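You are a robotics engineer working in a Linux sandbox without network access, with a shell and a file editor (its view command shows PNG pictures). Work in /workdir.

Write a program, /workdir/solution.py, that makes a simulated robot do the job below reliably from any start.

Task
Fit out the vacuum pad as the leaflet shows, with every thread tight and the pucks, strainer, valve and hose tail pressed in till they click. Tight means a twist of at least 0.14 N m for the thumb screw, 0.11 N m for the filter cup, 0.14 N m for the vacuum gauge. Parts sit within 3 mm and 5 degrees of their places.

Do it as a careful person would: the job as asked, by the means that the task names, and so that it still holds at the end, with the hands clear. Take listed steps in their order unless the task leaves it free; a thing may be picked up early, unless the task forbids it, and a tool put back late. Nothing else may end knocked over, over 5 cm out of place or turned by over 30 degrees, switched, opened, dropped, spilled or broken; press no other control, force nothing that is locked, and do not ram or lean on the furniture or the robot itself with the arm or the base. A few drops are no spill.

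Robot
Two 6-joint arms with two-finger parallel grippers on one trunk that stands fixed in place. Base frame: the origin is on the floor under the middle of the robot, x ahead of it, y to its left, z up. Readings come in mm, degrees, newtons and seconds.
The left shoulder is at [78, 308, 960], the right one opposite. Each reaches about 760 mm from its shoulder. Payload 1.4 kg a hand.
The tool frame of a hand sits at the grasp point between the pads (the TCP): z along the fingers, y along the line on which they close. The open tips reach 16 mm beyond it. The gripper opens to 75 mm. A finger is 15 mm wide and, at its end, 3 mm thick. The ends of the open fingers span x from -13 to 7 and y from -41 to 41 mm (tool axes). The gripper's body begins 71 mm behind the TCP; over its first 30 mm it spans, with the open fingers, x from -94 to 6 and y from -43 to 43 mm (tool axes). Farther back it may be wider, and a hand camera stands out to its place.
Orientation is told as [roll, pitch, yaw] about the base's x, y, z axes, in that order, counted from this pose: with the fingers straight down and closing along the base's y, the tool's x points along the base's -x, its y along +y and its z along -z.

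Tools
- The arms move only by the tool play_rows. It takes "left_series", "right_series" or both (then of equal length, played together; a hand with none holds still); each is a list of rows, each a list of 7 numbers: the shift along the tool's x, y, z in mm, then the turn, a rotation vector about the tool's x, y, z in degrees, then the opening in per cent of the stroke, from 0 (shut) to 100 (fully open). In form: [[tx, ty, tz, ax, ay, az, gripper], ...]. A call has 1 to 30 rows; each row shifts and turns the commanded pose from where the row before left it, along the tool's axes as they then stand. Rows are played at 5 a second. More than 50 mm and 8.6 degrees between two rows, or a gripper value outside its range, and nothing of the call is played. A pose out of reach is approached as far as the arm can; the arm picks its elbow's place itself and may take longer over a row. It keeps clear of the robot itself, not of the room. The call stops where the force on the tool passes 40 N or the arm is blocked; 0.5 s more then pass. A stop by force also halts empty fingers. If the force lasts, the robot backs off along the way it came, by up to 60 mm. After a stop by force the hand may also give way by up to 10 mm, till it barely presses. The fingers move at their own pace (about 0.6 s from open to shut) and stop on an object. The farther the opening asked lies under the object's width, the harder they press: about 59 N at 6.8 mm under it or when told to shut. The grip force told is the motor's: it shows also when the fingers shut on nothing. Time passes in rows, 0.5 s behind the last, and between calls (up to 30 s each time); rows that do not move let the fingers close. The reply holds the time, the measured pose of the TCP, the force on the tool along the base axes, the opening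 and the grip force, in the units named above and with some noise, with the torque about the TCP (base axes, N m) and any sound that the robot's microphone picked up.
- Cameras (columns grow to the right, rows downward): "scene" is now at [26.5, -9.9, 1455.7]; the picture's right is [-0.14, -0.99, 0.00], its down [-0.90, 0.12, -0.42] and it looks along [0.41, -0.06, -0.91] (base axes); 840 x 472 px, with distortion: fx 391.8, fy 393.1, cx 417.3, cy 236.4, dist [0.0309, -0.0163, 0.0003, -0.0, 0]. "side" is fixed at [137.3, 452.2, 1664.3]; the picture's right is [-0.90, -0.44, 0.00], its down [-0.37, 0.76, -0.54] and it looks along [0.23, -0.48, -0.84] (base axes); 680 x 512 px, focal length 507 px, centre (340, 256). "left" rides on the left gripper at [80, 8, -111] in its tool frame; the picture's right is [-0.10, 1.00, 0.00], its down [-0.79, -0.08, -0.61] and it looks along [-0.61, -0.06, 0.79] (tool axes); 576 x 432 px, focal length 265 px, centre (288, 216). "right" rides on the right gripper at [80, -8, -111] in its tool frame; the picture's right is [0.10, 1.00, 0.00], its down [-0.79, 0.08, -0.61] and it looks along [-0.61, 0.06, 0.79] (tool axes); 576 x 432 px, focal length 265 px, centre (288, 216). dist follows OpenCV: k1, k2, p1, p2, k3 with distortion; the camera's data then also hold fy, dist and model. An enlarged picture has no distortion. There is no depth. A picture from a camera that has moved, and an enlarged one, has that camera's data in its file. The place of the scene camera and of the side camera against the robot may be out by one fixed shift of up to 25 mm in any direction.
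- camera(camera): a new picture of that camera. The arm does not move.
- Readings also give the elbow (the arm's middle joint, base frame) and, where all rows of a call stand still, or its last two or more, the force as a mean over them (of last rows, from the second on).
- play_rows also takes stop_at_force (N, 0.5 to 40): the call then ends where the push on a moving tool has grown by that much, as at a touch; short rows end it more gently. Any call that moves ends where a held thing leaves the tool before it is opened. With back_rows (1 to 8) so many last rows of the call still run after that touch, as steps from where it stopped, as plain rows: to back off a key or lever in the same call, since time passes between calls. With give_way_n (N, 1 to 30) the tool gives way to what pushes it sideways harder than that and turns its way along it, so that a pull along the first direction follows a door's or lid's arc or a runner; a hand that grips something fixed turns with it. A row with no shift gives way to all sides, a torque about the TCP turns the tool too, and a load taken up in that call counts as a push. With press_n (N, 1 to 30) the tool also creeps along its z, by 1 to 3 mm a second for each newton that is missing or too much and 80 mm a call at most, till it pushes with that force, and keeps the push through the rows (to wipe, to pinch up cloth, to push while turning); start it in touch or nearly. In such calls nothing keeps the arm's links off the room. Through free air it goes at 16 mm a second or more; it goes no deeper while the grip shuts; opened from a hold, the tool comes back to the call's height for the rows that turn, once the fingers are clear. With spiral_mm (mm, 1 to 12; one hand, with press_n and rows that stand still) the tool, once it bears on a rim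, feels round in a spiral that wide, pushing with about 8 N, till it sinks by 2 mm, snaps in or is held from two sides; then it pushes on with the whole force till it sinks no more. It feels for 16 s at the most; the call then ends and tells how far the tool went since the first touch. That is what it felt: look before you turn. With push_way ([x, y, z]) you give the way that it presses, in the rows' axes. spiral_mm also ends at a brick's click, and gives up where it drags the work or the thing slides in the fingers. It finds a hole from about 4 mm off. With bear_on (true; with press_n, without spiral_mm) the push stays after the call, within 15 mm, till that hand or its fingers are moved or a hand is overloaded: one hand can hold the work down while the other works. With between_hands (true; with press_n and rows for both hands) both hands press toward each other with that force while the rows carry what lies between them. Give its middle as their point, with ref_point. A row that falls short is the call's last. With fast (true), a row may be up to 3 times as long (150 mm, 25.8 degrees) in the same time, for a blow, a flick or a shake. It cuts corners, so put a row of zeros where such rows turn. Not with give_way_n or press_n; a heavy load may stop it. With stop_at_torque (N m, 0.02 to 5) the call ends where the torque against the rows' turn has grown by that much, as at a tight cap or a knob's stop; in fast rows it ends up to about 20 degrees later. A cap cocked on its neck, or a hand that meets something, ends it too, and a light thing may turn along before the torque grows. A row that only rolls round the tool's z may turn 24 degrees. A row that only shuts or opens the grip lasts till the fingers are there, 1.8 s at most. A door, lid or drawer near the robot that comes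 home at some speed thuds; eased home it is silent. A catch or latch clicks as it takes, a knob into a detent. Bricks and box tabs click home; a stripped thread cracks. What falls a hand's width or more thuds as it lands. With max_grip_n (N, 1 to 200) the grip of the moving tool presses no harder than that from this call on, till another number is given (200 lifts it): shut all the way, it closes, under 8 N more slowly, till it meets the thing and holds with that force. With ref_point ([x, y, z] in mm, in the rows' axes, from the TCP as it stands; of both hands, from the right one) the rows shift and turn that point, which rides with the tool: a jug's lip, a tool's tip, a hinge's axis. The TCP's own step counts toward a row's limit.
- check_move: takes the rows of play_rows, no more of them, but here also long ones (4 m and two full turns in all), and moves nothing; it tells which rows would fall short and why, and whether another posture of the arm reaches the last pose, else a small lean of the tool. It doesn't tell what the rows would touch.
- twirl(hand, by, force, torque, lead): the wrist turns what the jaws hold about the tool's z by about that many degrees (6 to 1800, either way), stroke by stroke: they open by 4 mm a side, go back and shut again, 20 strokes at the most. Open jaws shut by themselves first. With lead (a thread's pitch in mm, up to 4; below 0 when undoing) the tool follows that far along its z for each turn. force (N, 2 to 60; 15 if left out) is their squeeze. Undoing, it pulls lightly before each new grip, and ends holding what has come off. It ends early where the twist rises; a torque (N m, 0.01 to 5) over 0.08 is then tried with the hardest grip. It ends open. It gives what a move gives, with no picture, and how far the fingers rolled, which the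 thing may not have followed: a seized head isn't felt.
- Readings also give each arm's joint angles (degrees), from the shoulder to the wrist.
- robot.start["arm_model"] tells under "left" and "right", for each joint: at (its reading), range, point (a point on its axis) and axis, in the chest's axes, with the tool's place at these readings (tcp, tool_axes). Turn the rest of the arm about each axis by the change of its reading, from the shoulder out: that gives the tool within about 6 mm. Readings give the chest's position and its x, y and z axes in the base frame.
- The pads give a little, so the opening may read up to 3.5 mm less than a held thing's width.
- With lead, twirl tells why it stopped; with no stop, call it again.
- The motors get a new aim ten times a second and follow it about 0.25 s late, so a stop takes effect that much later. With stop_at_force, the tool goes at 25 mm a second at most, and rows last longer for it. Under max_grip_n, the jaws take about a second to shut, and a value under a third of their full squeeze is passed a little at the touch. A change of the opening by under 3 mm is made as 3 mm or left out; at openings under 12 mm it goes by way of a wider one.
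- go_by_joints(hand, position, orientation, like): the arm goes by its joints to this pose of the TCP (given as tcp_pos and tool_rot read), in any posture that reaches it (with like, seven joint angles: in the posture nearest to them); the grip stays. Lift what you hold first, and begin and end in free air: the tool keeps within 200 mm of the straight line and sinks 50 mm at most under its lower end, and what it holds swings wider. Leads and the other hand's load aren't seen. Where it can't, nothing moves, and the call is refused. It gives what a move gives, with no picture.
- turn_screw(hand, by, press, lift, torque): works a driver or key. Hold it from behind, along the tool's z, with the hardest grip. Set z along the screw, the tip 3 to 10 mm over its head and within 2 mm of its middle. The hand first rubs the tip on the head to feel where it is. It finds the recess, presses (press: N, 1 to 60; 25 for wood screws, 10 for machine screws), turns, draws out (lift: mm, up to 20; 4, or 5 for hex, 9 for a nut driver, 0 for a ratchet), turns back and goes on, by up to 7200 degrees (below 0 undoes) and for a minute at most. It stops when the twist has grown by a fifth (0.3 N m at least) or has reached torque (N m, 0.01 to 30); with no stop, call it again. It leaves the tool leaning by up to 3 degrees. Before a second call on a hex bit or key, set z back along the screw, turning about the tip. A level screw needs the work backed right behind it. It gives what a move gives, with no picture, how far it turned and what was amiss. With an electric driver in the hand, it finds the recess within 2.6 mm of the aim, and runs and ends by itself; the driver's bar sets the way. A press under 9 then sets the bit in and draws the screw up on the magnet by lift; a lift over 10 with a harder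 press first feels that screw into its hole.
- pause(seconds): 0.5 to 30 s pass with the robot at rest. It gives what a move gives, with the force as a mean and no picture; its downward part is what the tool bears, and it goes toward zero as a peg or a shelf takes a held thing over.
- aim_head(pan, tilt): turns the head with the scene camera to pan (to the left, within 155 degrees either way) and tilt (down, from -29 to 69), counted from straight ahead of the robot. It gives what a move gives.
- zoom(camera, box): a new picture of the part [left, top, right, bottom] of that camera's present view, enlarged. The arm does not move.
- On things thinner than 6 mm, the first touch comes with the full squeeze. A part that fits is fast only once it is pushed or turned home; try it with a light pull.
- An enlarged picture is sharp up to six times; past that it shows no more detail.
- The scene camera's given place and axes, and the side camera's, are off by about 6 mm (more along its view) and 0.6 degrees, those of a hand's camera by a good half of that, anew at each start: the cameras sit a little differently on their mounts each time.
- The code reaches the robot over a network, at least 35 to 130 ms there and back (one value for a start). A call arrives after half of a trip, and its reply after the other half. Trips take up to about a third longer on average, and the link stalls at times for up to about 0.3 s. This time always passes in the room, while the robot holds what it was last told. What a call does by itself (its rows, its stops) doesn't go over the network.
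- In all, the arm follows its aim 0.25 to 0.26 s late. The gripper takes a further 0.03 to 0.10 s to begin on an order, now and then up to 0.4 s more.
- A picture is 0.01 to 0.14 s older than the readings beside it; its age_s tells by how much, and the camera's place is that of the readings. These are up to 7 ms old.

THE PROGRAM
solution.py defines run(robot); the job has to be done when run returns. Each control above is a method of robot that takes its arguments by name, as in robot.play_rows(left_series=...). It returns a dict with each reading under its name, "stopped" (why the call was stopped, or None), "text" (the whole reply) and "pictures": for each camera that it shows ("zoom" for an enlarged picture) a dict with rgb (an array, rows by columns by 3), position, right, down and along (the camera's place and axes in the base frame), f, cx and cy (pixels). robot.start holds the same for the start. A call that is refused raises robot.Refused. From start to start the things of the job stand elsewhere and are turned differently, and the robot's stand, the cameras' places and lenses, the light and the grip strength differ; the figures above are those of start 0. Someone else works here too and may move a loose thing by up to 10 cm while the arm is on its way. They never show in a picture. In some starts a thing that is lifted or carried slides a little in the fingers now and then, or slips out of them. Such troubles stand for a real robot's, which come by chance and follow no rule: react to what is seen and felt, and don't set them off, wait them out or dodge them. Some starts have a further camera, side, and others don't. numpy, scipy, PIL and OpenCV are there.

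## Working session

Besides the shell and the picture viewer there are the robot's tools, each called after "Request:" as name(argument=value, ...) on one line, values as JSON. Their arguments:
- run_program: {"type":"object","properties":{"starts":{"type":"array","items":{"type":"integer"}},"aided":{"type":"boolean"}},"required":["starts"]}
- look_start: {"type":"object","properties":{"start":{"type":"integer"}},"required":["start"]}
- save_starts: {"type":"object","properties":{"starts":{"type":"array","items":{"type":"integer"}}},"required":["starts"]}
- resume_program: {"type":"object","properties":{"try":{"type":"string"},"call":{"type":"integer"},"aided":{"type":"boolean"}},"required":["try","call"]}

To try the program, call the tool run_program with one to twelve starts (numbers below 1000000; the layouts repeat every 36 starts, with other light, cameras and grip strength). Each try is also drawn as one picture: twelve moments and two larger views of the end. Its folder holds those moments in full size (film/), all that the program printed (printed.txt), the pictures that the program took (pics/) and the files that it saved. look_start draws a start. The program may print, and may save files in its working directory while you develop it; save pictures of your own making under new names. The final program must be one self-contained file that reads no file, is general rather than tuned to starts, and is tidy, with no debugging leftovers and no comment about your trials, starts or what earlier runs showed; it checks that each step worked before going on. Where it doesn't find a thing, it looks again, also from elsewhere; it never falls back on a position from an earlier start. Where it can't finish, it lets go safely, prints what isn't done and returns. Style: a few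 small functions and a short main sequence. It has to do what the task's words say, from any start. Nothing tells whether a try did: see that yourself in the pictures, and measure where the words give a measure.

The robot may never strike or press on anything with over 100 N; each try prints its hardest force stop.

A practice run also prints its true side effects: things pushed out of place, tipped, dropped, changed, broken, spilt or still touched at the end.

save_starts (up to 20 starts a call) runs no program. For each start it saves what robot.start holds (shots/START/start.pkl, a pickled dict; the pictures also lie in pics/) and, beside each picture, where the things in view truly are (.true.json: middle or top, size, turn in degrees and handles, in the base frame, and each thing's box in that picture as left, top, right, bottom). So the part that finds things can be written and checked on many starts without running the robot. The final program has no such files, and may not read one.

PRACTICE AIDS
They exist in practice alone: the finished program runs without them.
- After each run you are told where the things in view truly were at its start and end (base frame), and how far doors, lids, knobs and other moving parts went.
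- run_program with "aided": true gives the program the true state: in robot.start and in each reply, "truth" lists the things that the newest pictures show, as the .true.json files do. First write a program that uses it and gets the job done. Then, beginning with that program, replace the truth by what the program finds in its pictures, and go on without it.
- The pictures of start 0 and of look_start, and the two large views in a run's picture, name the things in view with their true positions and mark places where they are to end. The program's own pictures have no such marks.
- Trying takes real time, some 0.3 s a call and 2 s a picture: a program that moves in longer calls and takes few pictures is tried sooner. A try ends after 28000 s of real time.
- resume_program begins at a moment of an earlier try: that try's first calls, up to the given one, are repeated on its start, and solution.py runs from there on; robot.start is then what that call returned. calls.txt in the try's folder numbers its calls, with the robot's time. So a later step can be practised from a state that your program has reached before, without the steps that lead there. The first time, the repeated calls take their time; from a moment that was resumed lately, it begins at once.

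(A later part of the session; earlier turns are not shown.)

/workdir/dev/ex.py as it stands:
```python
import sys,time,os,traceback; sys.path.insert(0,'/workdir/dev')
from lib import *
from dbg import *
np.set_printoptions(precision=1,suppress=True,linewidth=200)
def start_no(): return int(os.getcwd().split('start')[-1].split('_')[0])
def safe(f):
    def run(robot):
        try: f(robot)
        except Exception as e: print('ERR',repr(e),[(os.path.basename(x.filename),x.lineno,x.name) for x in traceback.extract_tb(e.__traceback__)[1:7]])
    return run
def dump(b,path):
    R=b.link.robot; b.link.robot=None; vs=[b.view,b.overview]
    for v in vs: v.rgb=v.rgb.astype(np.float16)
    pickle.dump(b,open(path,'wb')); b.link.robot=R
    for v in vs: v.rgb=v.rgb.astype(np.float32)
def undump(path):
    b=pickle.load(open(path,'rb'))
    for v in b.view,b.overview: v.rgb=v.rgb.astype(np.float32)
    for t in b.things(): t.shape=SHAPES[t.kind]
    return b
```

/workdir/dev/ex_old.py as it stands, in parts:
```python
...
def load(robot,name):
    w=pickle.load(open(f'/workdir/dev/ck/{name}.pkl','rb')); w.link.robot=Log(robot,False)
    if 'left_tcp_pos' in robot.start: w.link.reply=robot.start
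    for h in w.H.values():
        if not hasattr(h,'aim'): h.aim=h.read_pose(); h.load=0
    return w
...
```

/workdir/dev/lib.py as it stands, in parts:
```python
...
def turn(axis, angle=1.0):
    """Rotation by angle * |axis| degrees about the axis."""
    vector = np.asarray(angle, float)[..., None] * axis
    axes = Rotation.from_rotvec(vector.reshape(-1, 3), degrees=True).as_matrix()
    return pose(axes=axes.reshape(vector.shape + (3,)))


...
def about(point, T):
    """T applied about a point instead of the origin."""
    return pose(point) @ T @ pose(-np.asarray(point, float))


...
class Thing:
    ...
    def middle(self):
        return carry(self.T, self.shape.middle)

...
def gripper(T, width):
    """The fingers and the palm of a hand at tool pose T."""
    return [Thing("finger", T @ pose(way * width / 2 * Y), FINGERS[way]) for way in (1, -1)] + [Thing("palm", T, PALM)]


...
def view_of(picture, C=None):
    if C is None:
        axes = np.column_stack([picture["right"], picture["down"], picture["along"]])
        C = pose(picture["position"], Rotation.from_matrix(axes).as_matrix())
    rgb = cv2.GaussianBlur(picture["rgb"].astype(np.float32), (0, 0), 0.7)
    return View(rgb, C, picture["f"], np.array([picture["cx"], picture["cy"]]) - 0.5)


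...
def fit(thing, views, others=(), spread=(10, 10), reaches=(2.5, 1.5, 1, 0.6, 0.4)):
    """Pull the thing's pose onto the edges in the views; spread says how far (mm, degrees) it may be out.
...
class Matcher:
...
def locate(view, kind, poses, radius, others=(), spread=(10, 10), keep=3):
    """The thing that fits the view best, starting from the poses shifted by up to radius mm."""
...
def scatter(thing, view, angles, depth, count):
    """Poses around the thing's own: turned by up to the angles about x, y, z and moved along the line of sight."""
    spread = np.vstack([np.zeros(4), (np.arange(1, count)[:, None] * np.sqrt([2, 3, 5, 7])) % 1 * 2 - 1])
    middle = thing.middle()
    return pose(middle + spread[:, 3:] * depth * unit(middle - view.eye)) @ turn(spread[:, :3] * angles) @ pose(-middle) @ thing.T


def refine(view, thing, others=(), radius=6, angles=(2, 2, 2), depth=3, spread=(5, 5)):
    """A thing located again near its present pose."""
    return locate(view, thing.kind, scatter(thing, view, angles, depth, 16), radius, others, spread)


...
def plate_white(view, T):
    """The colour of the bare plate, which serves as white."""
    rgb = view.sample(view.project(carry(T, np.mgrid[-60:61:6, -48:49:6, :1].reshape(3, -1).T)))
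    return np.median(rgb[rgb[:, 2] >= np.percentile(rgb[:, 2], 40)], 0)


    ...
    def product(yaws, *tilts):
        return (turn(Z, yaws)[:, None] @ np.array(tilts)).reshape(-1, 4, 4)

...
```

Request:
run_program(starts=[1,2,4,10,12,13,14,15])

```text
start 1: the program ran to its end; ended at 81 s after 57 calls; force stops 0; side effects: none; picture: runs/031_start1/film.png
truly, at the start (base frame, mm): vacuum pad middle [530.0, 110.0, 758.0], turned -90.0 degrees; long seal strip middle [560.0, 480.0, 764.0], turned -90.0 degrees; long seal strip middle [560.0, 436.0, 764.0], turned -90.0 degrees; short seal strip middle [503.0, 408.0, 764.0], turned -94.0 degrees; short seal strip middle [428.0, 266.0, 746.0], turned 92.0 degrees; wooden fence middle [560.0, 300.0, 770.0], turned 0.0 degrees; manifold block middle [560.0, -211.0, 778.0], turned -90.0 degrees; filter cartridge middle [453.0, -142.0, 770.0], turned 97.0 degrees; thumb screw middle [420.0, -200.0, 767.0], turned -90.0 degrees; thumb screw middle [505.0, -321.0, 748.0], turned -82.0 degrees; bronze strainer middle [420.0, -145.0, 758.0], turned -90.0 degrees; support puck middle [397.0, 529.0, 748.0], turned -126.0 degrees; support puck middle [420.0, 465.0, 757.0], turned -179.0 degrees; support puck middle [353.0, 455.0, 748.0], turned 41.0 degrees; support puck middle [569.0, 533.0, 748.0], turned 101.0 degrees; filter cup middle [542.0, -112.0, 778.0], turned 75.0 degrees
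truly, at the end (base frame, mm): vacuum pad middle [530.0, 110.0, 758.0], turned -90.0 degrees; long seal strip middle [560.0, 480.0, 764.0], turned -90.0 degrees; long seal strip middle [560.0, 436.0, 764.0], turned -90.0 degrees; short seal strip middle [503.0, 408.0, 764.0], turned -94.0 degrees; short seal strip middle [428.0, 266.0, 746.0], turned 92.0 degrees; wooden fence middle [560.0, 300.0, 770.0], turned 0.0 degrees; manifold block middle [560.0, -211.0, 778.0], turned -90.0 degrees; filter cartridge middle [453.0, -142.0, 770.0], turned 97.0 degrees; thumb screw middle [420.0, -200.0, 767.0], turned -90.0 degrees; thumb screw middle [505.0, -321.0, 748.0], turned -82.0 degrees; bronze strainer middle [420.0, -145.0, 758.0], turned -90.0 degrees; support puck middle [397.0, 529.0, 748.0], turned -126.0 degrees; support puck middle [420.0, 465.0, 757.0], turned -179.0 degrees; support puck middle [353.0, 455.0, 748.0], turned 41.0 degrees; support puck middle [569.0, 533.0, 748.0], turned 101.0 degrees; filter cup middle [542.0, -112.0, 778.0], turned 75.0 degrees

start 2: the program ran to its end; ended at 79 s after 57 calls; force stops 0; side effects: none; picture: runs/031_start2/film.png
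truly, at the start (base frame, mm): vacuum pad middle [471.0, -39.0, 758.0], turned -87.0 degrees; long seal strip middle [501.0, 367.0, 757.0], turned 104.0 degrees; long seal strip middle [493.0, 285.0, 764.0], turned 93.0 degrees; short seal strip middle [427.0, 195.0, 764.0], turned -1.0 degrees; short seal strip middle [510.0, 198.0, 764.0], turned -90.0 degrees; wooden fence middle [296.0, 325.0, 764.0], turned 83.0 degrees; manifold block middle [501.0, -380.0, 778.0], turned -180.0 degrees; filter cartridge middle [479.0, -223.0, 770.0], turned 38.0 degrees; thumb screw middle [370.0, -350.0, 767.0], turned -90.0 degrees; thumb screw middle [397.0, -480.0, 748.0], turned -106.0 degrees; bronze strainer middle [370.0, -295.0, 758.0], turned -90.0 degrees; support puck middle [383.0, 358.0, 757.0], turned 120.0 degrees; support puck middle [389.0, 417.0, 748.0], turned -27.0 degrees; support puck middle [328.0, 168.0, 748.0], turned -97.0 degrees; support puck middle [370.0, 165.0, 757.0], turned -90.0 degrees; filter cup middle [522.0, -240.0, 778.0], turned -90.0 degrees
truly, at the end (base frame, mm): vacuum pad middle [471.0, -39.0, 758.0], turned -87.0 degrees; long seal strip middle [501.0, 367.0, 757.0], turned 104.0 degrees; long seal strip middle [493.0, 285.0, 764.0], turned 93.0 degrees; short seal strip middle [427.0, 195.0, 764.0], turned -1.0 degrees; short seal strip middle [510.0, 198.0, 764.0], turned -90.0 degrees; wooden fence middle [296.0, 325.0, 764.0], turned 83.0 degrees; manifold block middle [501.0, -380.0, 778.0], turned -180.0 degrees; filter cartridge middle [479.0, -223.0, 770.0], turned 38.0 degrees; thumb screw middle [370.0, -350.0, 767.0], turned -90.0 degrees; thumb screw middle [397.0, -480.0, 748.0], turned -106.0 degrees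; bronze strainer middle [370.0, -295.0, 758.0], turned -90.0 degrees; support puck middle [383.0, 358.0, 757.0], turned 120.0 degrees; support puck middle [389.0, 417.0, 748.0], turned -27.0 degrees; support puck middle [328.0, 168.0, 748.0], turned -97.0 degrees; support puck middle [370.0, 165.0, 757.0], turned -90.0 degrees; filter cup middle [522.0, -240.0, 778.0], turned -90.0 degrees

start 4: the program ran to its end; ended at 83 s after 60 calls; force stops 0; side effects: none; picture: runs/031_start4/film.png
truly, at the start (base frame, mm): vacuum pad middle [430.0, -90.0, 758.0], turned -90.0 degrees; long seal strip middle [460.0, 280.0, 764.0], turned -90.0 degrees; long seal strip middle [430.0, 240.0, 764.0], turned 93.0 degrees; short seal strip middle [276.0, 302.0, 760.0], turned -130.0 degrees; short seal strip middle [473.0, 169.0, 764.0], turned 59.0 degrees; wooden fence middle [460.0, 100.0, 770.0], turned 0.0 degrees; manifold block middle [481.0, -510.0, 774.0], turned 3.0 degrees; filter cartridge middle [356.0, -343.0, 770.0], turned -14.0 degrees; thumb screw middle [320.0, -400.0, 767.0], turned -90.0 degrees; thumb screw middle [371.0, -507.0, 748.0], turned -179.0 degrees; bronze strainer middle [320.0, -345.0, 758.0], turned -90.0 degrees; support puck middle [392.0, 320.0, 747.0], turned 7.0 degrees; support puck middle [351.0, 365.0, 748.0], turned 92.0 degrees; support puck middle [279.0, 82.0, 748.0], turned -51.0 degrees; support puck middle [320.0, 115.0, 757.0], turned -90.0 degrees; filter cup middle [448.0, -327.0, 778.0], turned 145.0 degrees
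truly, at the end (base frame, mm): vacuum pad middle [430.0, -90.0, 758.0], turned -90.0 degrees; long seal strip middle [460.0, 280.0, 764.0], turned -90.0 degrees; long seal strip middle [430.0, 240.0, 764.0], turned 93.0 degrees; short seal strip middle [276.0, 302.0, 760.0], turned -130.0 degrees; short seal strip middle [473.0, 169.0, 764.0], turned 59.0 degrees; wooden fence middle [460.0, 100.0, 770.0], turned 0.0 degrees; manifold block middle [481.0, -510.0, 774.0], turned 3.0 degrees; filter cartridge middle [356.0, -343.0, 770.0], turned -14.0 degrees; thumb screw middle [320.0, -400.0, 767.0], turned -90.0 degrees; thumb screw middle [371.0, -507.0, 748.0], turned -179.0 degrees; bronze strainer middle [320.0, -345.0, 758.0], turned -90.0 degrees; support puck middle [392.0, 320.0, 747.0], turned 7.0 degrees; support puck middle [351.0, 365.0, 748.0], turned 92.0 degrees; support puck middle [279.0, 82.0, 748.0], turned -51.0 degrees; support puck middle [320.0, 115.0, 757.0], turned -90.0 degrees; filter cup middle [448.0, -327.0, 778.0], turned 145.0 degrees

start 10: the program ran to its end; ended at 84 s after 57 calls; force stops 0; side effects: none; picture: runs/031_start10/film.png
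truly, at the start (base frame, mm): vacuum pad middle [553.0, -81.0, 758.0], turned 176.0 degrees; long seal strip middle [560.0, 280.0, 764.0], turned -90.0 degrees; long seal strip middle [540.0, 318.0, 746.0], turned 88.0 degrees; short seal strip middle [560.0, 192.0, 764.0], turned -90.0 degrees; short seal strip middle [560.0, 148.0, 764.0], turned -90.0 degrees; wooden fence middle [560.0, 100.0, 770.0], turned 0.0 degrees; manifold block middle [581.0, -496.0, 776.0], turned 57.0 degrees; filter cartridge middle [573.0, -343.0, 770.0], turned -116.0 degrees; thumb screw middle [420.0, -400.0, 767.0], turned -90.0 degrees; thumb screw middle [418.0, -508.0, 748.0], turned -175.0 degrees; bronze strainer middle [421.0, -216.0, 748.0], turned -49.0 degrees; support puck middle [498.0, 355.0, 748.0], turned 132.0 degrees; support puck middle [416.0, 351.0, 748.0], turned -141.0 degrees; support puck middle [379.0, 195.0, 750.0], turned 109.0 degrees; support puck middle [354.0, 87.0, 748.0], turned 156.0 degrees; filter cup middle [557.0, -292.0, 778.0], turned 10.0 degrees
truly, at the end (base frame, mm): vacuum pad middle [553.0, -81.0, 758.0], turned 176.0 degrees; long seal strip middle [560.0, 280.0, 764.0], turned -90.0 degrees; long seal strip middle [540.0, 318.0, 746.0], turned 88.0 degrees; short seal strip middle [560.0, 192.0, 764.0], turned -90.0 degrees; short seal strip middle [560.0, 148.0, 764.0], turned -90.0 degrees; wooden fence middle [560.0, 100.0, 770.0], turned 0.0 degrees; manifold block middle [581.0, -496.0, 776.0], turned 57.0 degrees; filter cartridge middle [573.0, -343.0, 770.0], turned -116.0 degrees; thumb screw middle [420.0, -400.0, 767.0], turned -90.0 degrees; thumb screw middle [418.0, -508.0, 748.0], turned -175.0 degrees;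 bronze strainer middle [421.0, -216.0, 748.0], turned -49.0 degrees; support puck middle [498.0, 355.0, 748.0], turned 132.0 degrees; support puck middle [416.0, 351.0, 748.0], turned -141.0 degrees; support puck middle [379.0, 195.0, 750.0], turned 109.0 degrees; support puck middle [354.0, 87.0, 748.0], turned 156.0 degrees; filter cup middle [557.0, -292.0, 778.0], turned 10.0 degrees

start 12: the program ran to its end; ended at 80 s after 60 calls; force stops 0; side effects: none; picture: runs/031_start12/film.png
truly, at the start (base frame, mm): vacuum pad middle [430.0, -40.0, 758.0], turned -90.0 degrees; long seal strip middle [460.0, 330.0, 764.0], turned -90.0 degrees; long seal strip middle [460.0, 286.0, 764.0], turned -90.0 degrees; short seal strip middle [302.0, 142.0, 764.0], turned 66.0 degrees; short seal strip middle [460.0, 198.0, 764.0], turned -90.0 degrees; wooden fence middle [460.0, 150.0, 770.0], turned 0.0 degrees; manifold block middle [530.0, -406.0, 778.0], turned -140.0 degrees; filter cartridge middle [418.0, -240.0, 770.0], turned -90.0 degrees; thumb screw middle [320.0, -350.0, 767.0], turned -90.0 degrees; thumb screw middle [337.0, -447.0, 748.0], turned -36.0 degrees; bronze strainer middle [320.0, -295.0, 758.0], turned -90.0 degrees; support puck middle [286.0, 405.0, 748.0], turned -176.0 degrees; support puck middle [320.0, 265.0, 757.0], turned -90.0 degrees; support puck middle [320.0, 215.0, 757.0], turned -90.0 degrees; support puck middle [424.0, 366.0, 748.0], turned -61.0 degrees; filter cup middle [472.0, -240.0, 778.0], turned -90.0 degrees
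truly, at the end (base frame, mm): vacuum pad middle [430.0, -40.0, 758.0], turned -90.0 degrees; long seal strip middle [460.0, 330.0, 764.0], turned -90.0 degrees; long seal strip middle [460.0, 286.0, 764.0], turned -90.0 degrees; short seal strip middle [302.0, 142.0, 764.0], turned 66.0 degrees; short seal strip middle [460.0, 198.0, 764.0], turned -90.0 degrees; wooden fence middle [460.0, 150.0, 770.0], turned 0.0 degrees; manifold block middle [530.0, -406.0, 778.0], turned -140.0 degrees; filter cartridge middle [418.0, -240.0, 770.0], turned -90.0 degrees; thumb screw middle [320.0, -350.0, 767.0], turned -90.0 degrees; thumb screw middle [337.0, -447.0, 748.0], turned -36.0 degrees; bronze strainer middle [320.0, -295.0, 758.0], turned -90.0 degrees; support puck middle [286.0, 405.0, 748.0], turned -176.0 degrees; support puck middle [320.0, 265.0, 757.0], turned -90.0 degrees; support puck middle [320.0, 215.0, 757.0], turned -90.0 degrees; support puck middle [424.0, 366.0, 748.0], turned -61.0 degrees; filter cup middle [472.0, -240.0, 778.0], turned -90.0 degrees

start 13: the program ran to its end; ended at 85 s after 60 calls; force stops 0; side effects: none; picture: runs/031_start13/film.png
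truly, at the start (base frame, mm): vacuum pad middle [406.0, -88.0, 758.0], turned -85.0 degrees; long seal strip middle [507.0, 323.0, 746.0], turned 162.0 degrees; long seal strip middle [410.0, 236.0, 764.0], turned -90.0 degrees; short seal strip middle [294.0, 192.0, 764.0], turned 163.0 degrees; short seal strip middle [410.0, 148.0, 764.0], turned -90.0 degrees; wooden fence middle [410.0, 100.0, 770.0], turned 0.0 degrees; manifold block middle [420.0, -492.0, 778.0], turned -22.0 degrees; filter cartridge middle [385.0, -337.0, 770.0], turned 129.0 degrees; thumb screw middle [270.0, -400.0, 767.0], turned -90.0 degrees; thumb screw middle [291.0, -545.0, 748.0], turned -114.0 degrees; bronze strainer middle [270.0, -345.0, 758.0], turned -90.0 degrees; support puck middle [319.0, 357.0, 748.0], turned 2.0 degrees; support puck middle [365.0, 349.0, 748.0], turned 126.0 degrees; support puck middle [227.0, 248.0, 748.0], turned 62.0 degrees; support puck middle [270.0, 115.0, 757.0], turned -90.0 degrees; filter cup middle [368.0, -268.0, 778.0], turned -5.0 degrees
truly, at the end (base frame, mm): vacuum pad middle [406.0, -88.0, 758.0], turned -85.0 degrees; long seal strip middle [507.0, 323.0, 746.0], turned 162.0 degrees; long seal strip middle [410.0, 236.0, 764.0], turned -90.0 degrees; short seal strip middle [294.0, 192.0, 764.0], turned 163.0 degrees; short seal strip middle [410.0, 148.0, 764.0], turned -90.0 degrees; wooden fence middle [410.0, 100.0, 770.0], turned 0.0 degrees; manifold block middle [420.0, -492.0, 778.0], turned -22.0 degrees; filter cartridge middle [385.0, -337.0, 770.0], turned 129.0 degrees; thumb screw middle [270.0, -400.0, 767.0], turned -90.0 degrees; thumb screw middle [291.0, -545.0, 748.0], turned -114.0 degrees; bronze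 strainer middle [270.0, -345.0, 758.0], turned -90.0 degrees; support puck middle [319.0, 357.0, 748.0], turned 2.0 degrees; support puck middle [365.0, 349.0, 748.0], turned 126.0 degrees; support puck middle [227.0, 248.0, 748.0], turned 62.0 degrees; support puck middle [270.0, 115.0, 757.0], turned -90.0 degrees; filter cup middle [368.0, -268.0, 778.0], turned -5.0 degrees

start 14: the program ran to its end; ended at 81 s after 57 calls; force stops 0; side effects: none; picture: runs/031_start14/film.png
truly, at the start (base frame, mm): vacuum pad middle [480.0, -40.0, 758.0], turned -90.0 degrees; long seal strip middle [510.0, 330.0, 764.0], turned -90.0 degrees; long seal strip middle [514.0, 388.0, 746.0], turned 87.0 degrees; short seal strip middle [510.0, 242.0, 764.0], turned -90.0 degrees; short seal strip middle [510.0, 198.0, 764.0], turned -90.0 degrees; wooden fence middle [510.0, 150.0, 770.0], turned 0.0 degrees; manifold block middle [476.0, -428.0, 778.0], turned -176.0 degrees; filter cartridge middle [407.0, -262.0, 770.0], turned -152.0 degrees; thumb screw middle [370.0, -350.0, 767.0], turned -90.0 degrees; thumb screw middle [350.0, -445.0, 748.0], turned -36.0 degrees; bronze strainer middle [370.0, -295.0, 758.0], turned -90.0 degrees; support puck middle [396.0, 403.0, 748.0], turned 21.0 degrees; support puck middle [336.0, 368.0, 748.0], turned -2.0 degrees; support puck middle [329.0, 215.0, 748.0], turned -134.0 degrees; support puck middle [370.0, 165.0, 757.0], turned -90.0 degrees; filter cup middle [522.0, -240.0, 778.0], turned -90.0 degrees
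truly, at the end (base frame, mm): vacuum pad middle [480.0, -40.0, 758.0], turned -90.0 degrees; long seal strip middle [510.0, 330.0, 764.0], turned -90.0 degrees; long seal strip middle [514.0, 388.0, 746.0], turned 87.0 degrees; short seal strip middle [510.0, 242.0, 764.0], turned -90.0 degrees; short seal strip middle [510.0, 198.0, 764.0], turned -90.0 degrees; wooden fence middle [510.0, 150.0, 770.0], turned 0.0 degrees; manifold block middle [476.0, -428.0, 778.0], turned -176.0 degrees; filter cartridge middle [407.0, -262.0, 770.0], turned -152.0 degrees; thumb screw middle [370.0, -350.0, 767.0], turned -90.0 degrees; thumb screw middle [350.0, -445.0, 748.0], turned -36.0 degrees; bronze strainer middle [370.0, -295.0, 758.0], turned -90.0 degrees; support puck middle [396.0, 403.0, 748.0], turned 21.0 degrees; support puck middle [336.0, 368.0, 748.0], turned -2.0 degrees; support puck middle [329.0, 215.0, 748.0], turned -134.0 degrees; support puck middle [370.0, 165.0, 757.0], turned -90.0 degrees; filter cup middle [522.0, -240.0, 778.0], turned -90.0 degrees

start 15: the program ran to its end; ended at 81 s after 57 calls; force stops 0; side effects: none; picture: runs/031_start15/film.png
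truly, at the start (base frame, mm): vacuum pad middle [480.0, -40.0, 758.0], turned -90.0 degrees; long seal strip middle [510.0, 330.0, 764.0], turned -90.0 degrees; long seal strip middle [510.0, 286.0, 764.0], turned -90.0 degrees; short seal strip middle [510.0, 242.0, 764.0], turned -90.0 degrees; short seal strip middle [503.0, 205.0, 764.0], turned 81.0 degrees; wooden fence middle [510.0, 150.0, 770.0], turned 0.0 degrees; manifold block middle [583.0, -429.0, 778.0], turned -85.0 degrees; filter cartridge middle [402.0, -191.0, 749.0], turned -175.0 degrees; thumb screw middle [370.0, -350.0, 767.0], turned -90.0 degrees; thumb screw middle [361.0, -470.0, 748.0], turned -8.0 degrees; bronze strainer middle [370.0, -295.0, 758.0], turned -90.0 degrees; support puck middle [454.0, 408.0, 748.0], turned -113.0 degrees; support puck middle [404.0, 397.0, 748.0], turned -53.0 degrees; support puck middle [308.0, 229.0, 748.0], turned 43.0 degrees; support puck middle [370.0, 165.0, 757.0], turned -90.0 degrees; filter cup middle [522.0, -240.0, 778.0], turned -90.0 degrees
truly, at the end (base frame, mm): vacuum pad middle [480.0, -40.0, 758.0], turned -90.0 degrees; long seal strip middle [510.0, 330.0, 764.0], turned -90.0 degrees; long seal strip middle [510.0, 286.0, 764.0], turned -90.0 degrees; short seal strip middle [510.0, 242.0, 764.0], turned -90.0 degrees; short seal strip middle [503.0, 205.0, 764.0], turned 81.0 degrees; wooden fence middle [510.0, 150.0, 770.0], turned 0.0 degrees; manifold block middle [583.0, -429.0, 778.0], turned -85.0 degrees; filter cartridge middle [402.0, -191.0, 749.0], turned -175.0 degrees; thumb screw middle [370.0, -350.0, 767.0], turned -90.0 degrees; thumb screw middle [361.0, -470.0, 748.0], turned -8.0 degrees; bronze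 strainer middle [370.0, -295.0, 758.0], turned -90.0 degrees; support puck middle [454.0, 408.0, 748.0], turned -113.0 degrees; support puck middle [404.0, 397.0, 748.0], turned -53.0 degrees; support puck middle [308.0, 229.0, 748.0], turned 43.0 degrees; support puck middle [370.0, 165.0, 757.0], turned -90.0 degrees; filter cup middle [522.0, -240.0, 778.0], turned -90.0 degrees
```

```bash
cd /workdir && for s in 1 4 10 13; do cat runs/031_start$s/cal.txt | sed 's/ cal //g' | cut -c1-330; done; cat runs/031_*/printed.txt | head -5; ls dev/ck
```

```text
[513.5 127.2 759.7] 0.8953171546292026 [(0.76, array([511.8, 407.7, 740.5])), (0.85, array([ 515.6, -153.6,  741.1])), (0.77, array([698.9, 116.1, 740.8]))] [2221  875] 2.71522119
0.56 [ 29.  -47.3   0.1];0.61 [ 14.2 -38.3  -7.6];0.79 [ 4.7  4.5 14.8];0.61 [20.9 -9.9 20.8];0.56 [-21.3  28.7 -15.9];0.8 [-10.8  19.9  -6.8];0.56 [13.3  4.5 -5.6];0.77 [-3.7 -1.  -9. ];0.4 [ 10.9 -16.1  -4.2];0.54 [17.3  4.6  2.8];0.48 [  4.1 -12.7  -1.7];
 [ -0.7  -6.9  -3.1   9.5   1.2   2.4  11.5  10.5 -14.3   0.9  -4.2  -1.2  -1.3   4.3  -9.4  -0.4  -0.8  -0.4   7.   -0.2  -0.    2.8] 44.4 9.949581384
0.74 [21.5 -7.3 -1. ];0.76 [ 2.9 -2.1  2.4];0.79 [-0.5 -1.   0.6];0.74 [1.  1.8 1.5];0.77 [ 1.4 -1.7 -0.7];0.79 [-0.2  0.4  0.6];0.81 [1.9 0.5 2.5];0.79 [ 2.5 -0.9  0.7];0.68 [ 0.9 -4.1  1.9];0.6 [-1.9  0.4 -0.1];0.75 [-0.8  1.   0.2];
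 [ 1.   0.8  0.2  0.3 -0.6  0.5 -5.4  7.2  6.9 -0.2 -1.1 -0.7  2.6  0.6 -4.   0.1  0.  -0.1 -0.1  0.1  0.8  0.5] 80.8 16.416808770000003
[461.  -94.8 758. ] 0.8695348372905858 [(0.77, array([461.8, 185.8, 739.4])), (0.66, array([ 460.2, -375.4,  739.4])), (0.77, array([649.4, -73.6, 739.2]))] [2286  914] 2.75502774
0.69 [-34.3   1.4   0.6];0.84 [ 2.6 -5.5  7.6];0.77 [0.9 1.4 2.6];0.72 [1.7 0.4 0.5];0.78 [-3.2 -0.2 -0.8];0.79 [ 1.8  2.2 -0.3];0.73 [-0.2  1.2 -0.4];0.84 [-1.3  0.1  0.2];0.64 [-0.9  2.7 -0.2];0.59 [-0.3  0.2 -0.1];0.76 [ 0.7  2.  -1.2];
 [-0.9  0.4  0.6  0.2 -2.3 -3.4 35.3 -5.   2.7  0.5 -0.8 -0.4  0.3  0.5  2.5 -0.3 -0.2 -0.1  0.  -0.   0.5  0.3] 45.7 9.225605319
0.79 [-22.6  11.3   1.3];0.79 [ 0.1  8.8 10.8];0.71 [ 2.1 -5.2  0.9];0.77 [-0.3 -3.2 -1.2];0.76 [ 0.1 -0.4 -0.5];0.76 [-0.2 -0.1  1.3];0.86 [0.6 1.  1.1];0.78 [ 2.2 -0.3 -0.5];0.76 [-0.9 -2.   1.2];0.69 [-0.5  0.6  0.8];0.72 [-0.4  0.6  0. ];
 [-0.9  1.   0.4  1.  -0.2 -1.1 36.   0.4  6.3 -0.1 -1.1  0.8 -0.7 -6.  -4.4 -0.1  0.1  0.1  0.  -0.1  0.8  0.5] 83.2 15.929592288
[538.9 -69.2 766. ] 0.8523323155888013 [(0.81, array([514.5, 202.4, 746.8])), (0.61, array([ 517. , -359. ,  747.6])), (0.73, array([714.2, -67.1, 746.6]))] [2169  839] 2.4109295399999997
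0.63 [ 20.  -20.1  -3.9];0.74 [3.5 5.7 6.3];0.82 [ -1.5   3.2 -10.9];0.72 [-0.1 16.2 -0.3];0.71 [-3.  -1.  -0.5];0.74 [0.5 2.3 1. ];0.79 [ 0.4  1.6 -1.7];0.81 [1.6 1.4 2.9];0.73 [-0.9 -1.1 -0.6];0.74 [-0.   0.4  0.1];0.7 [ 0.2 -1.3  0.1];
 [ -0.4   0.7  -0.3   0.7  -0.4   0.9 -12.7  11.3  10.3  -0.1  -0.3  -0.   -3.6  -2.    6.   -0.2  -0.3  -0.1   0.1   0.1   0.2   0.1] 46.1 9.208899055
0.68 [ 11.4  -8.9 -12.6];0.74 [ 4.1  1.9 -0. ];0.71 [ 1.9  0.4 -1.3];0.72 [ 2.8 -3.8 -0.4];0.79 [ 0.1 -1.6  0.5];0.67 [ 1.7 -0.7 -0.2];0.75 [0.9 0.7 0.4];0.79 [0.  0.1 1.5];0.66 [ 1.  -1.2  1.4];0.42 [-0.7 -0.3  0.1];0.61 [-1.1 -1.5 -0.5];
 [ 0.7 -0.2  0.5  0.5 -0.9 -1.1 -6.1  4.6  9.7 -0.1 -0.2 -0.6 -2.7  1.1 -3.3 -0.2 -0.2 -0.   0.1 -0.   0.5  0.6] 84.1 15.767658074000002
[405.7 -76.2 766. ] 0.8930677901189039 [(0.74, array([380.5, 202.5, 747.4])), (0.64, array([ 379.1, -358.7,  747.3])), (0.76, array([568.5, -49.3, 747.4]))] [2414 1002] 2.8387748090000002
0.71 [ -6.  -17.9  -1.7];0.79 [ 0.3 -2.9  2. ];0.77 [ 3.4 -2.1  1.3];0.77 [-0.6 -0.5  0.7];0.7 [ 2.   2.3 -0.5];0.81 [-3.2  0.4 -0.9];0.72 [0.7 0.7 0.8];0.79 [ 1.   1.4 -0.3];0.66 [-0.7  1.6 -0.3];0.77 [ 0.4  1.5 -0.7];0.64 [-0.4  0.7 -0.4];
 [-0.1  1.1 -0.  -0.1  1.4  2.1  1.5  8.8 17.7 -0.2 -1.4 -0.6  0.9  2.6  3.1  0.  -0.1 -0.2  0.1  0.1  0.8  0.5] 47.7 9.568971579
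0.79 [ 3.1 -5.6 -6.6];0.84 [-2.4  2.1  1.9];0.84 [-2.   2.6 -0.7];0.81 [1.  1.  0.3];0.71 [ 0.2 -1.6 -0.5];0.79 [-0.7 -1.5  0.2];0.78 [ 0.4 -1.2  0.3];0.7 [-1.  -0.5  0.1];0.62 [ 1.1 -4.5  2.6];0.67 [-0.2  0.5  0.1];0.62 [-0.1  1.8  0.4];
 [ 0.4  1.2  0.5 -0.3  1.1  1.2  5.5 11.7 18.3  0.  -1.3 -0.3  2.6 -2.6 -2.4 -0.1 -0.1 -0.2  0.  -0.2  0.7  0.6] 84.8 15.918250419
b1.pkl
b10.pkl
b12.pkl
b13.pkl
b14.pkl
b15.pkl
b2.pkl
b4.pkl
s8.pkl
s8m.pkl
s8p.pkl
s8s.pkl
s8t.pkl
```

```bash
cd /workdir && ls runs/031_start1/pics | head -30 | tr '\n' ' '; cat > dev/w1.py <<'EOF'
from ex import *
import json,glob
from PIL import Image
def pic(f):
    d=json.load(open(f[:-4]+'.json')); d['rgb']=np.array(Image.open(f).convert('RGB')); return d
if __name__=='__main__':
  for s in map(int,sys.argv[1:]):
    b=undump(f'dev/ck/b{s}.pkl')
    for h in b.hands:
        out=[]
        for f in sorted(glob.glob(f'runs/031_start{s}/pics/*_{h.name}.png'))[:9]:
            if f.endswith(f'000_{h.name}.png'): continue
            v=view_of(pic(f)); v.white=plate_white(v,b.pad.T); fing=gripper(v.C@inv(h.mount),75)[:2]; t0=time.time()
            turns=turn(np.array(list(itertools.product(range(-12,13,4),range(-12,13,4),(-5,0,5))))@v.C[:3,:3].T)
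            t=locate(v,'pad',about(v.eye,turns)@b.pad.T,10,fing); t=refine(v,t,fing,12,3,12,(10,10))
            out.append('%.2f %d'%(t.quality,norm(t.middle()-b.pad.middle())))
        print(s,h.name,out,round(time.time()-t0,1))
EOF
OMP_NUM_THREADS=1 python3 dev/w1.py 1 2 10 12
```

```text
000_left.json 000_left.png 000_right.json 000_right.png 000_scene.json 000_scene.png 000_side.json 000_side.png 004_scene.json 004_scene.png 005_zoom.json 005_zoom.png 006_zoom.json 006_zoom.png 007_zoom.json 007_zoom.png 008_zoom.json 008_zoom.png 009_zoom.json 009_zoom.png 010_zoom.json 010_zoom.png 011_zoom.json 011_zoom.png 014_left.json 014_left.png 016_left.json 016_left.png 019_left.json 019_left.png 1 left ['0.74 39', '0.55 48', '0.65 36', '0.63 67', '0.62 30', '0.79 43', '0.78 39', '0.79 43'] 0.8
1 right ['0.74 22', '0.65 31', '0.78 25', '0.54 23', '0.77 25', '0.79 23', '0.82 20', '0.79 21'] 0.9
2 left ['0.72 15', '0.77 14', '0.80 13', '0.72 15', '0.73 15', '0.75 17', '0.82 16', '0.86 19'] 0.9
2 right ['0.73 19', '0.78 21', '0.72 23', '0.75 19', '0.76 20', '0.66 25', '0.79 22', '0.85 23'] 1.0
10 left ['0.68 22', '0.69 28', '0.83 28', '0.68 19', '0.53 21', '0.73 19', '0.77 17', '0.62 22'] 1.0
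10 right ['0.68 18', '0.75 19', '0.66 20', '0.73 22', '0.79 21', '0.69 25', '0.59 22', '0.51 22'] 1.0
12 left ['0.72 17', '0.80 24', '0.72 25', '0.78 25', '0.73 21', '0.69 23', '0.61 27', '0.78 28'] 1.1
12 right ['0.74 17', '0.82 21', '0.82 28', '0.80 27', '0.70 24', '0.78 22', '0.66 25', '0.77 24'] 1.1
```

```bash
cd /workdir && cat > dev/w2.py <<'EOF'
from ex import *
from w1 import pic,glob
import lib
data=[]
for s in (1,2,10,12):
    b=undump(f'dev/ck/b{s}.pkl')
    for h in b.hands:
        for f in sorted(glob.glob(f'runs/031_start{s}/pics/*_{h.name}.png'))[1:9]:
            v=view_of(pic(f)); v.white=plate_white(v,b.pad.T); data.append((v,gripper(v.C@inv(h.mount),75)[:2],b.pad))
def A(v,f,p): return refine(v,locate(v,'pad',scatter(p,v,6,20,40),45,f),f,12,2,6,(10,10))
def B(v,f,p):
    t=locate(v,'pad',scatter(p,v,6,25,60),55,f,keep=6)
    for _ in range(2):
        t=max(t,locate(v,'pad',scatter(t,v,3,14,24),18,f,keep=4),key=lambda t:t.quality)
    return t
def C(v,f,p):
    t=locate(v,'pad',scatter(p,v,6,25,60),55,f,keep=3); ts=[]
    for k in range(3):
        u=Thing('pad',t.T); fit(u,[v],f,(30,15),(14,10,7,5,3.5)[k:]); ts.append(refine(v,u,f,10,2,8,(10,10)))
    return max(ts,key=lambda t:t.quality)
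R=[]
for fn in A,B,C:
    t0=time.time(); R.append([fn(*d).quality for d in data]); print(time.time()-t0)
R=np.array(R); best=R.max(0); np.set_printoptions(precision=2)
print((R<best-.04).sum(1), (R<.66).sum(1)); print(R[:,(R.min(0)<best-.04)|(best<.66)])
EOF
OMP_NUM_THREADS=1 python3 dev/w2.py
```

```text
62.507811069488525
118.73139548301697
110.4192225933075
[10  0  8] [11  6 11]
[[0.61 0.55 0.56 0.62 0.68 0.64 0.63 0.72 0.7  0.71 0.56 0.6  0.69 0.6  0.6  0.7  0.59]
 [0.65 0.63 0.73 0.62 0.74 0.71 0.63 0.73 0.7  0.71 0.72 0.65 0.78 0.73 0.79 0.7  0.66]
 [0.58 0.57 0.73 0.62 0.72 0.71 0.63 0.59 0.53 0.58 0.72 0.65 0.78 0.6  0.79 0.62 0.53]]
```

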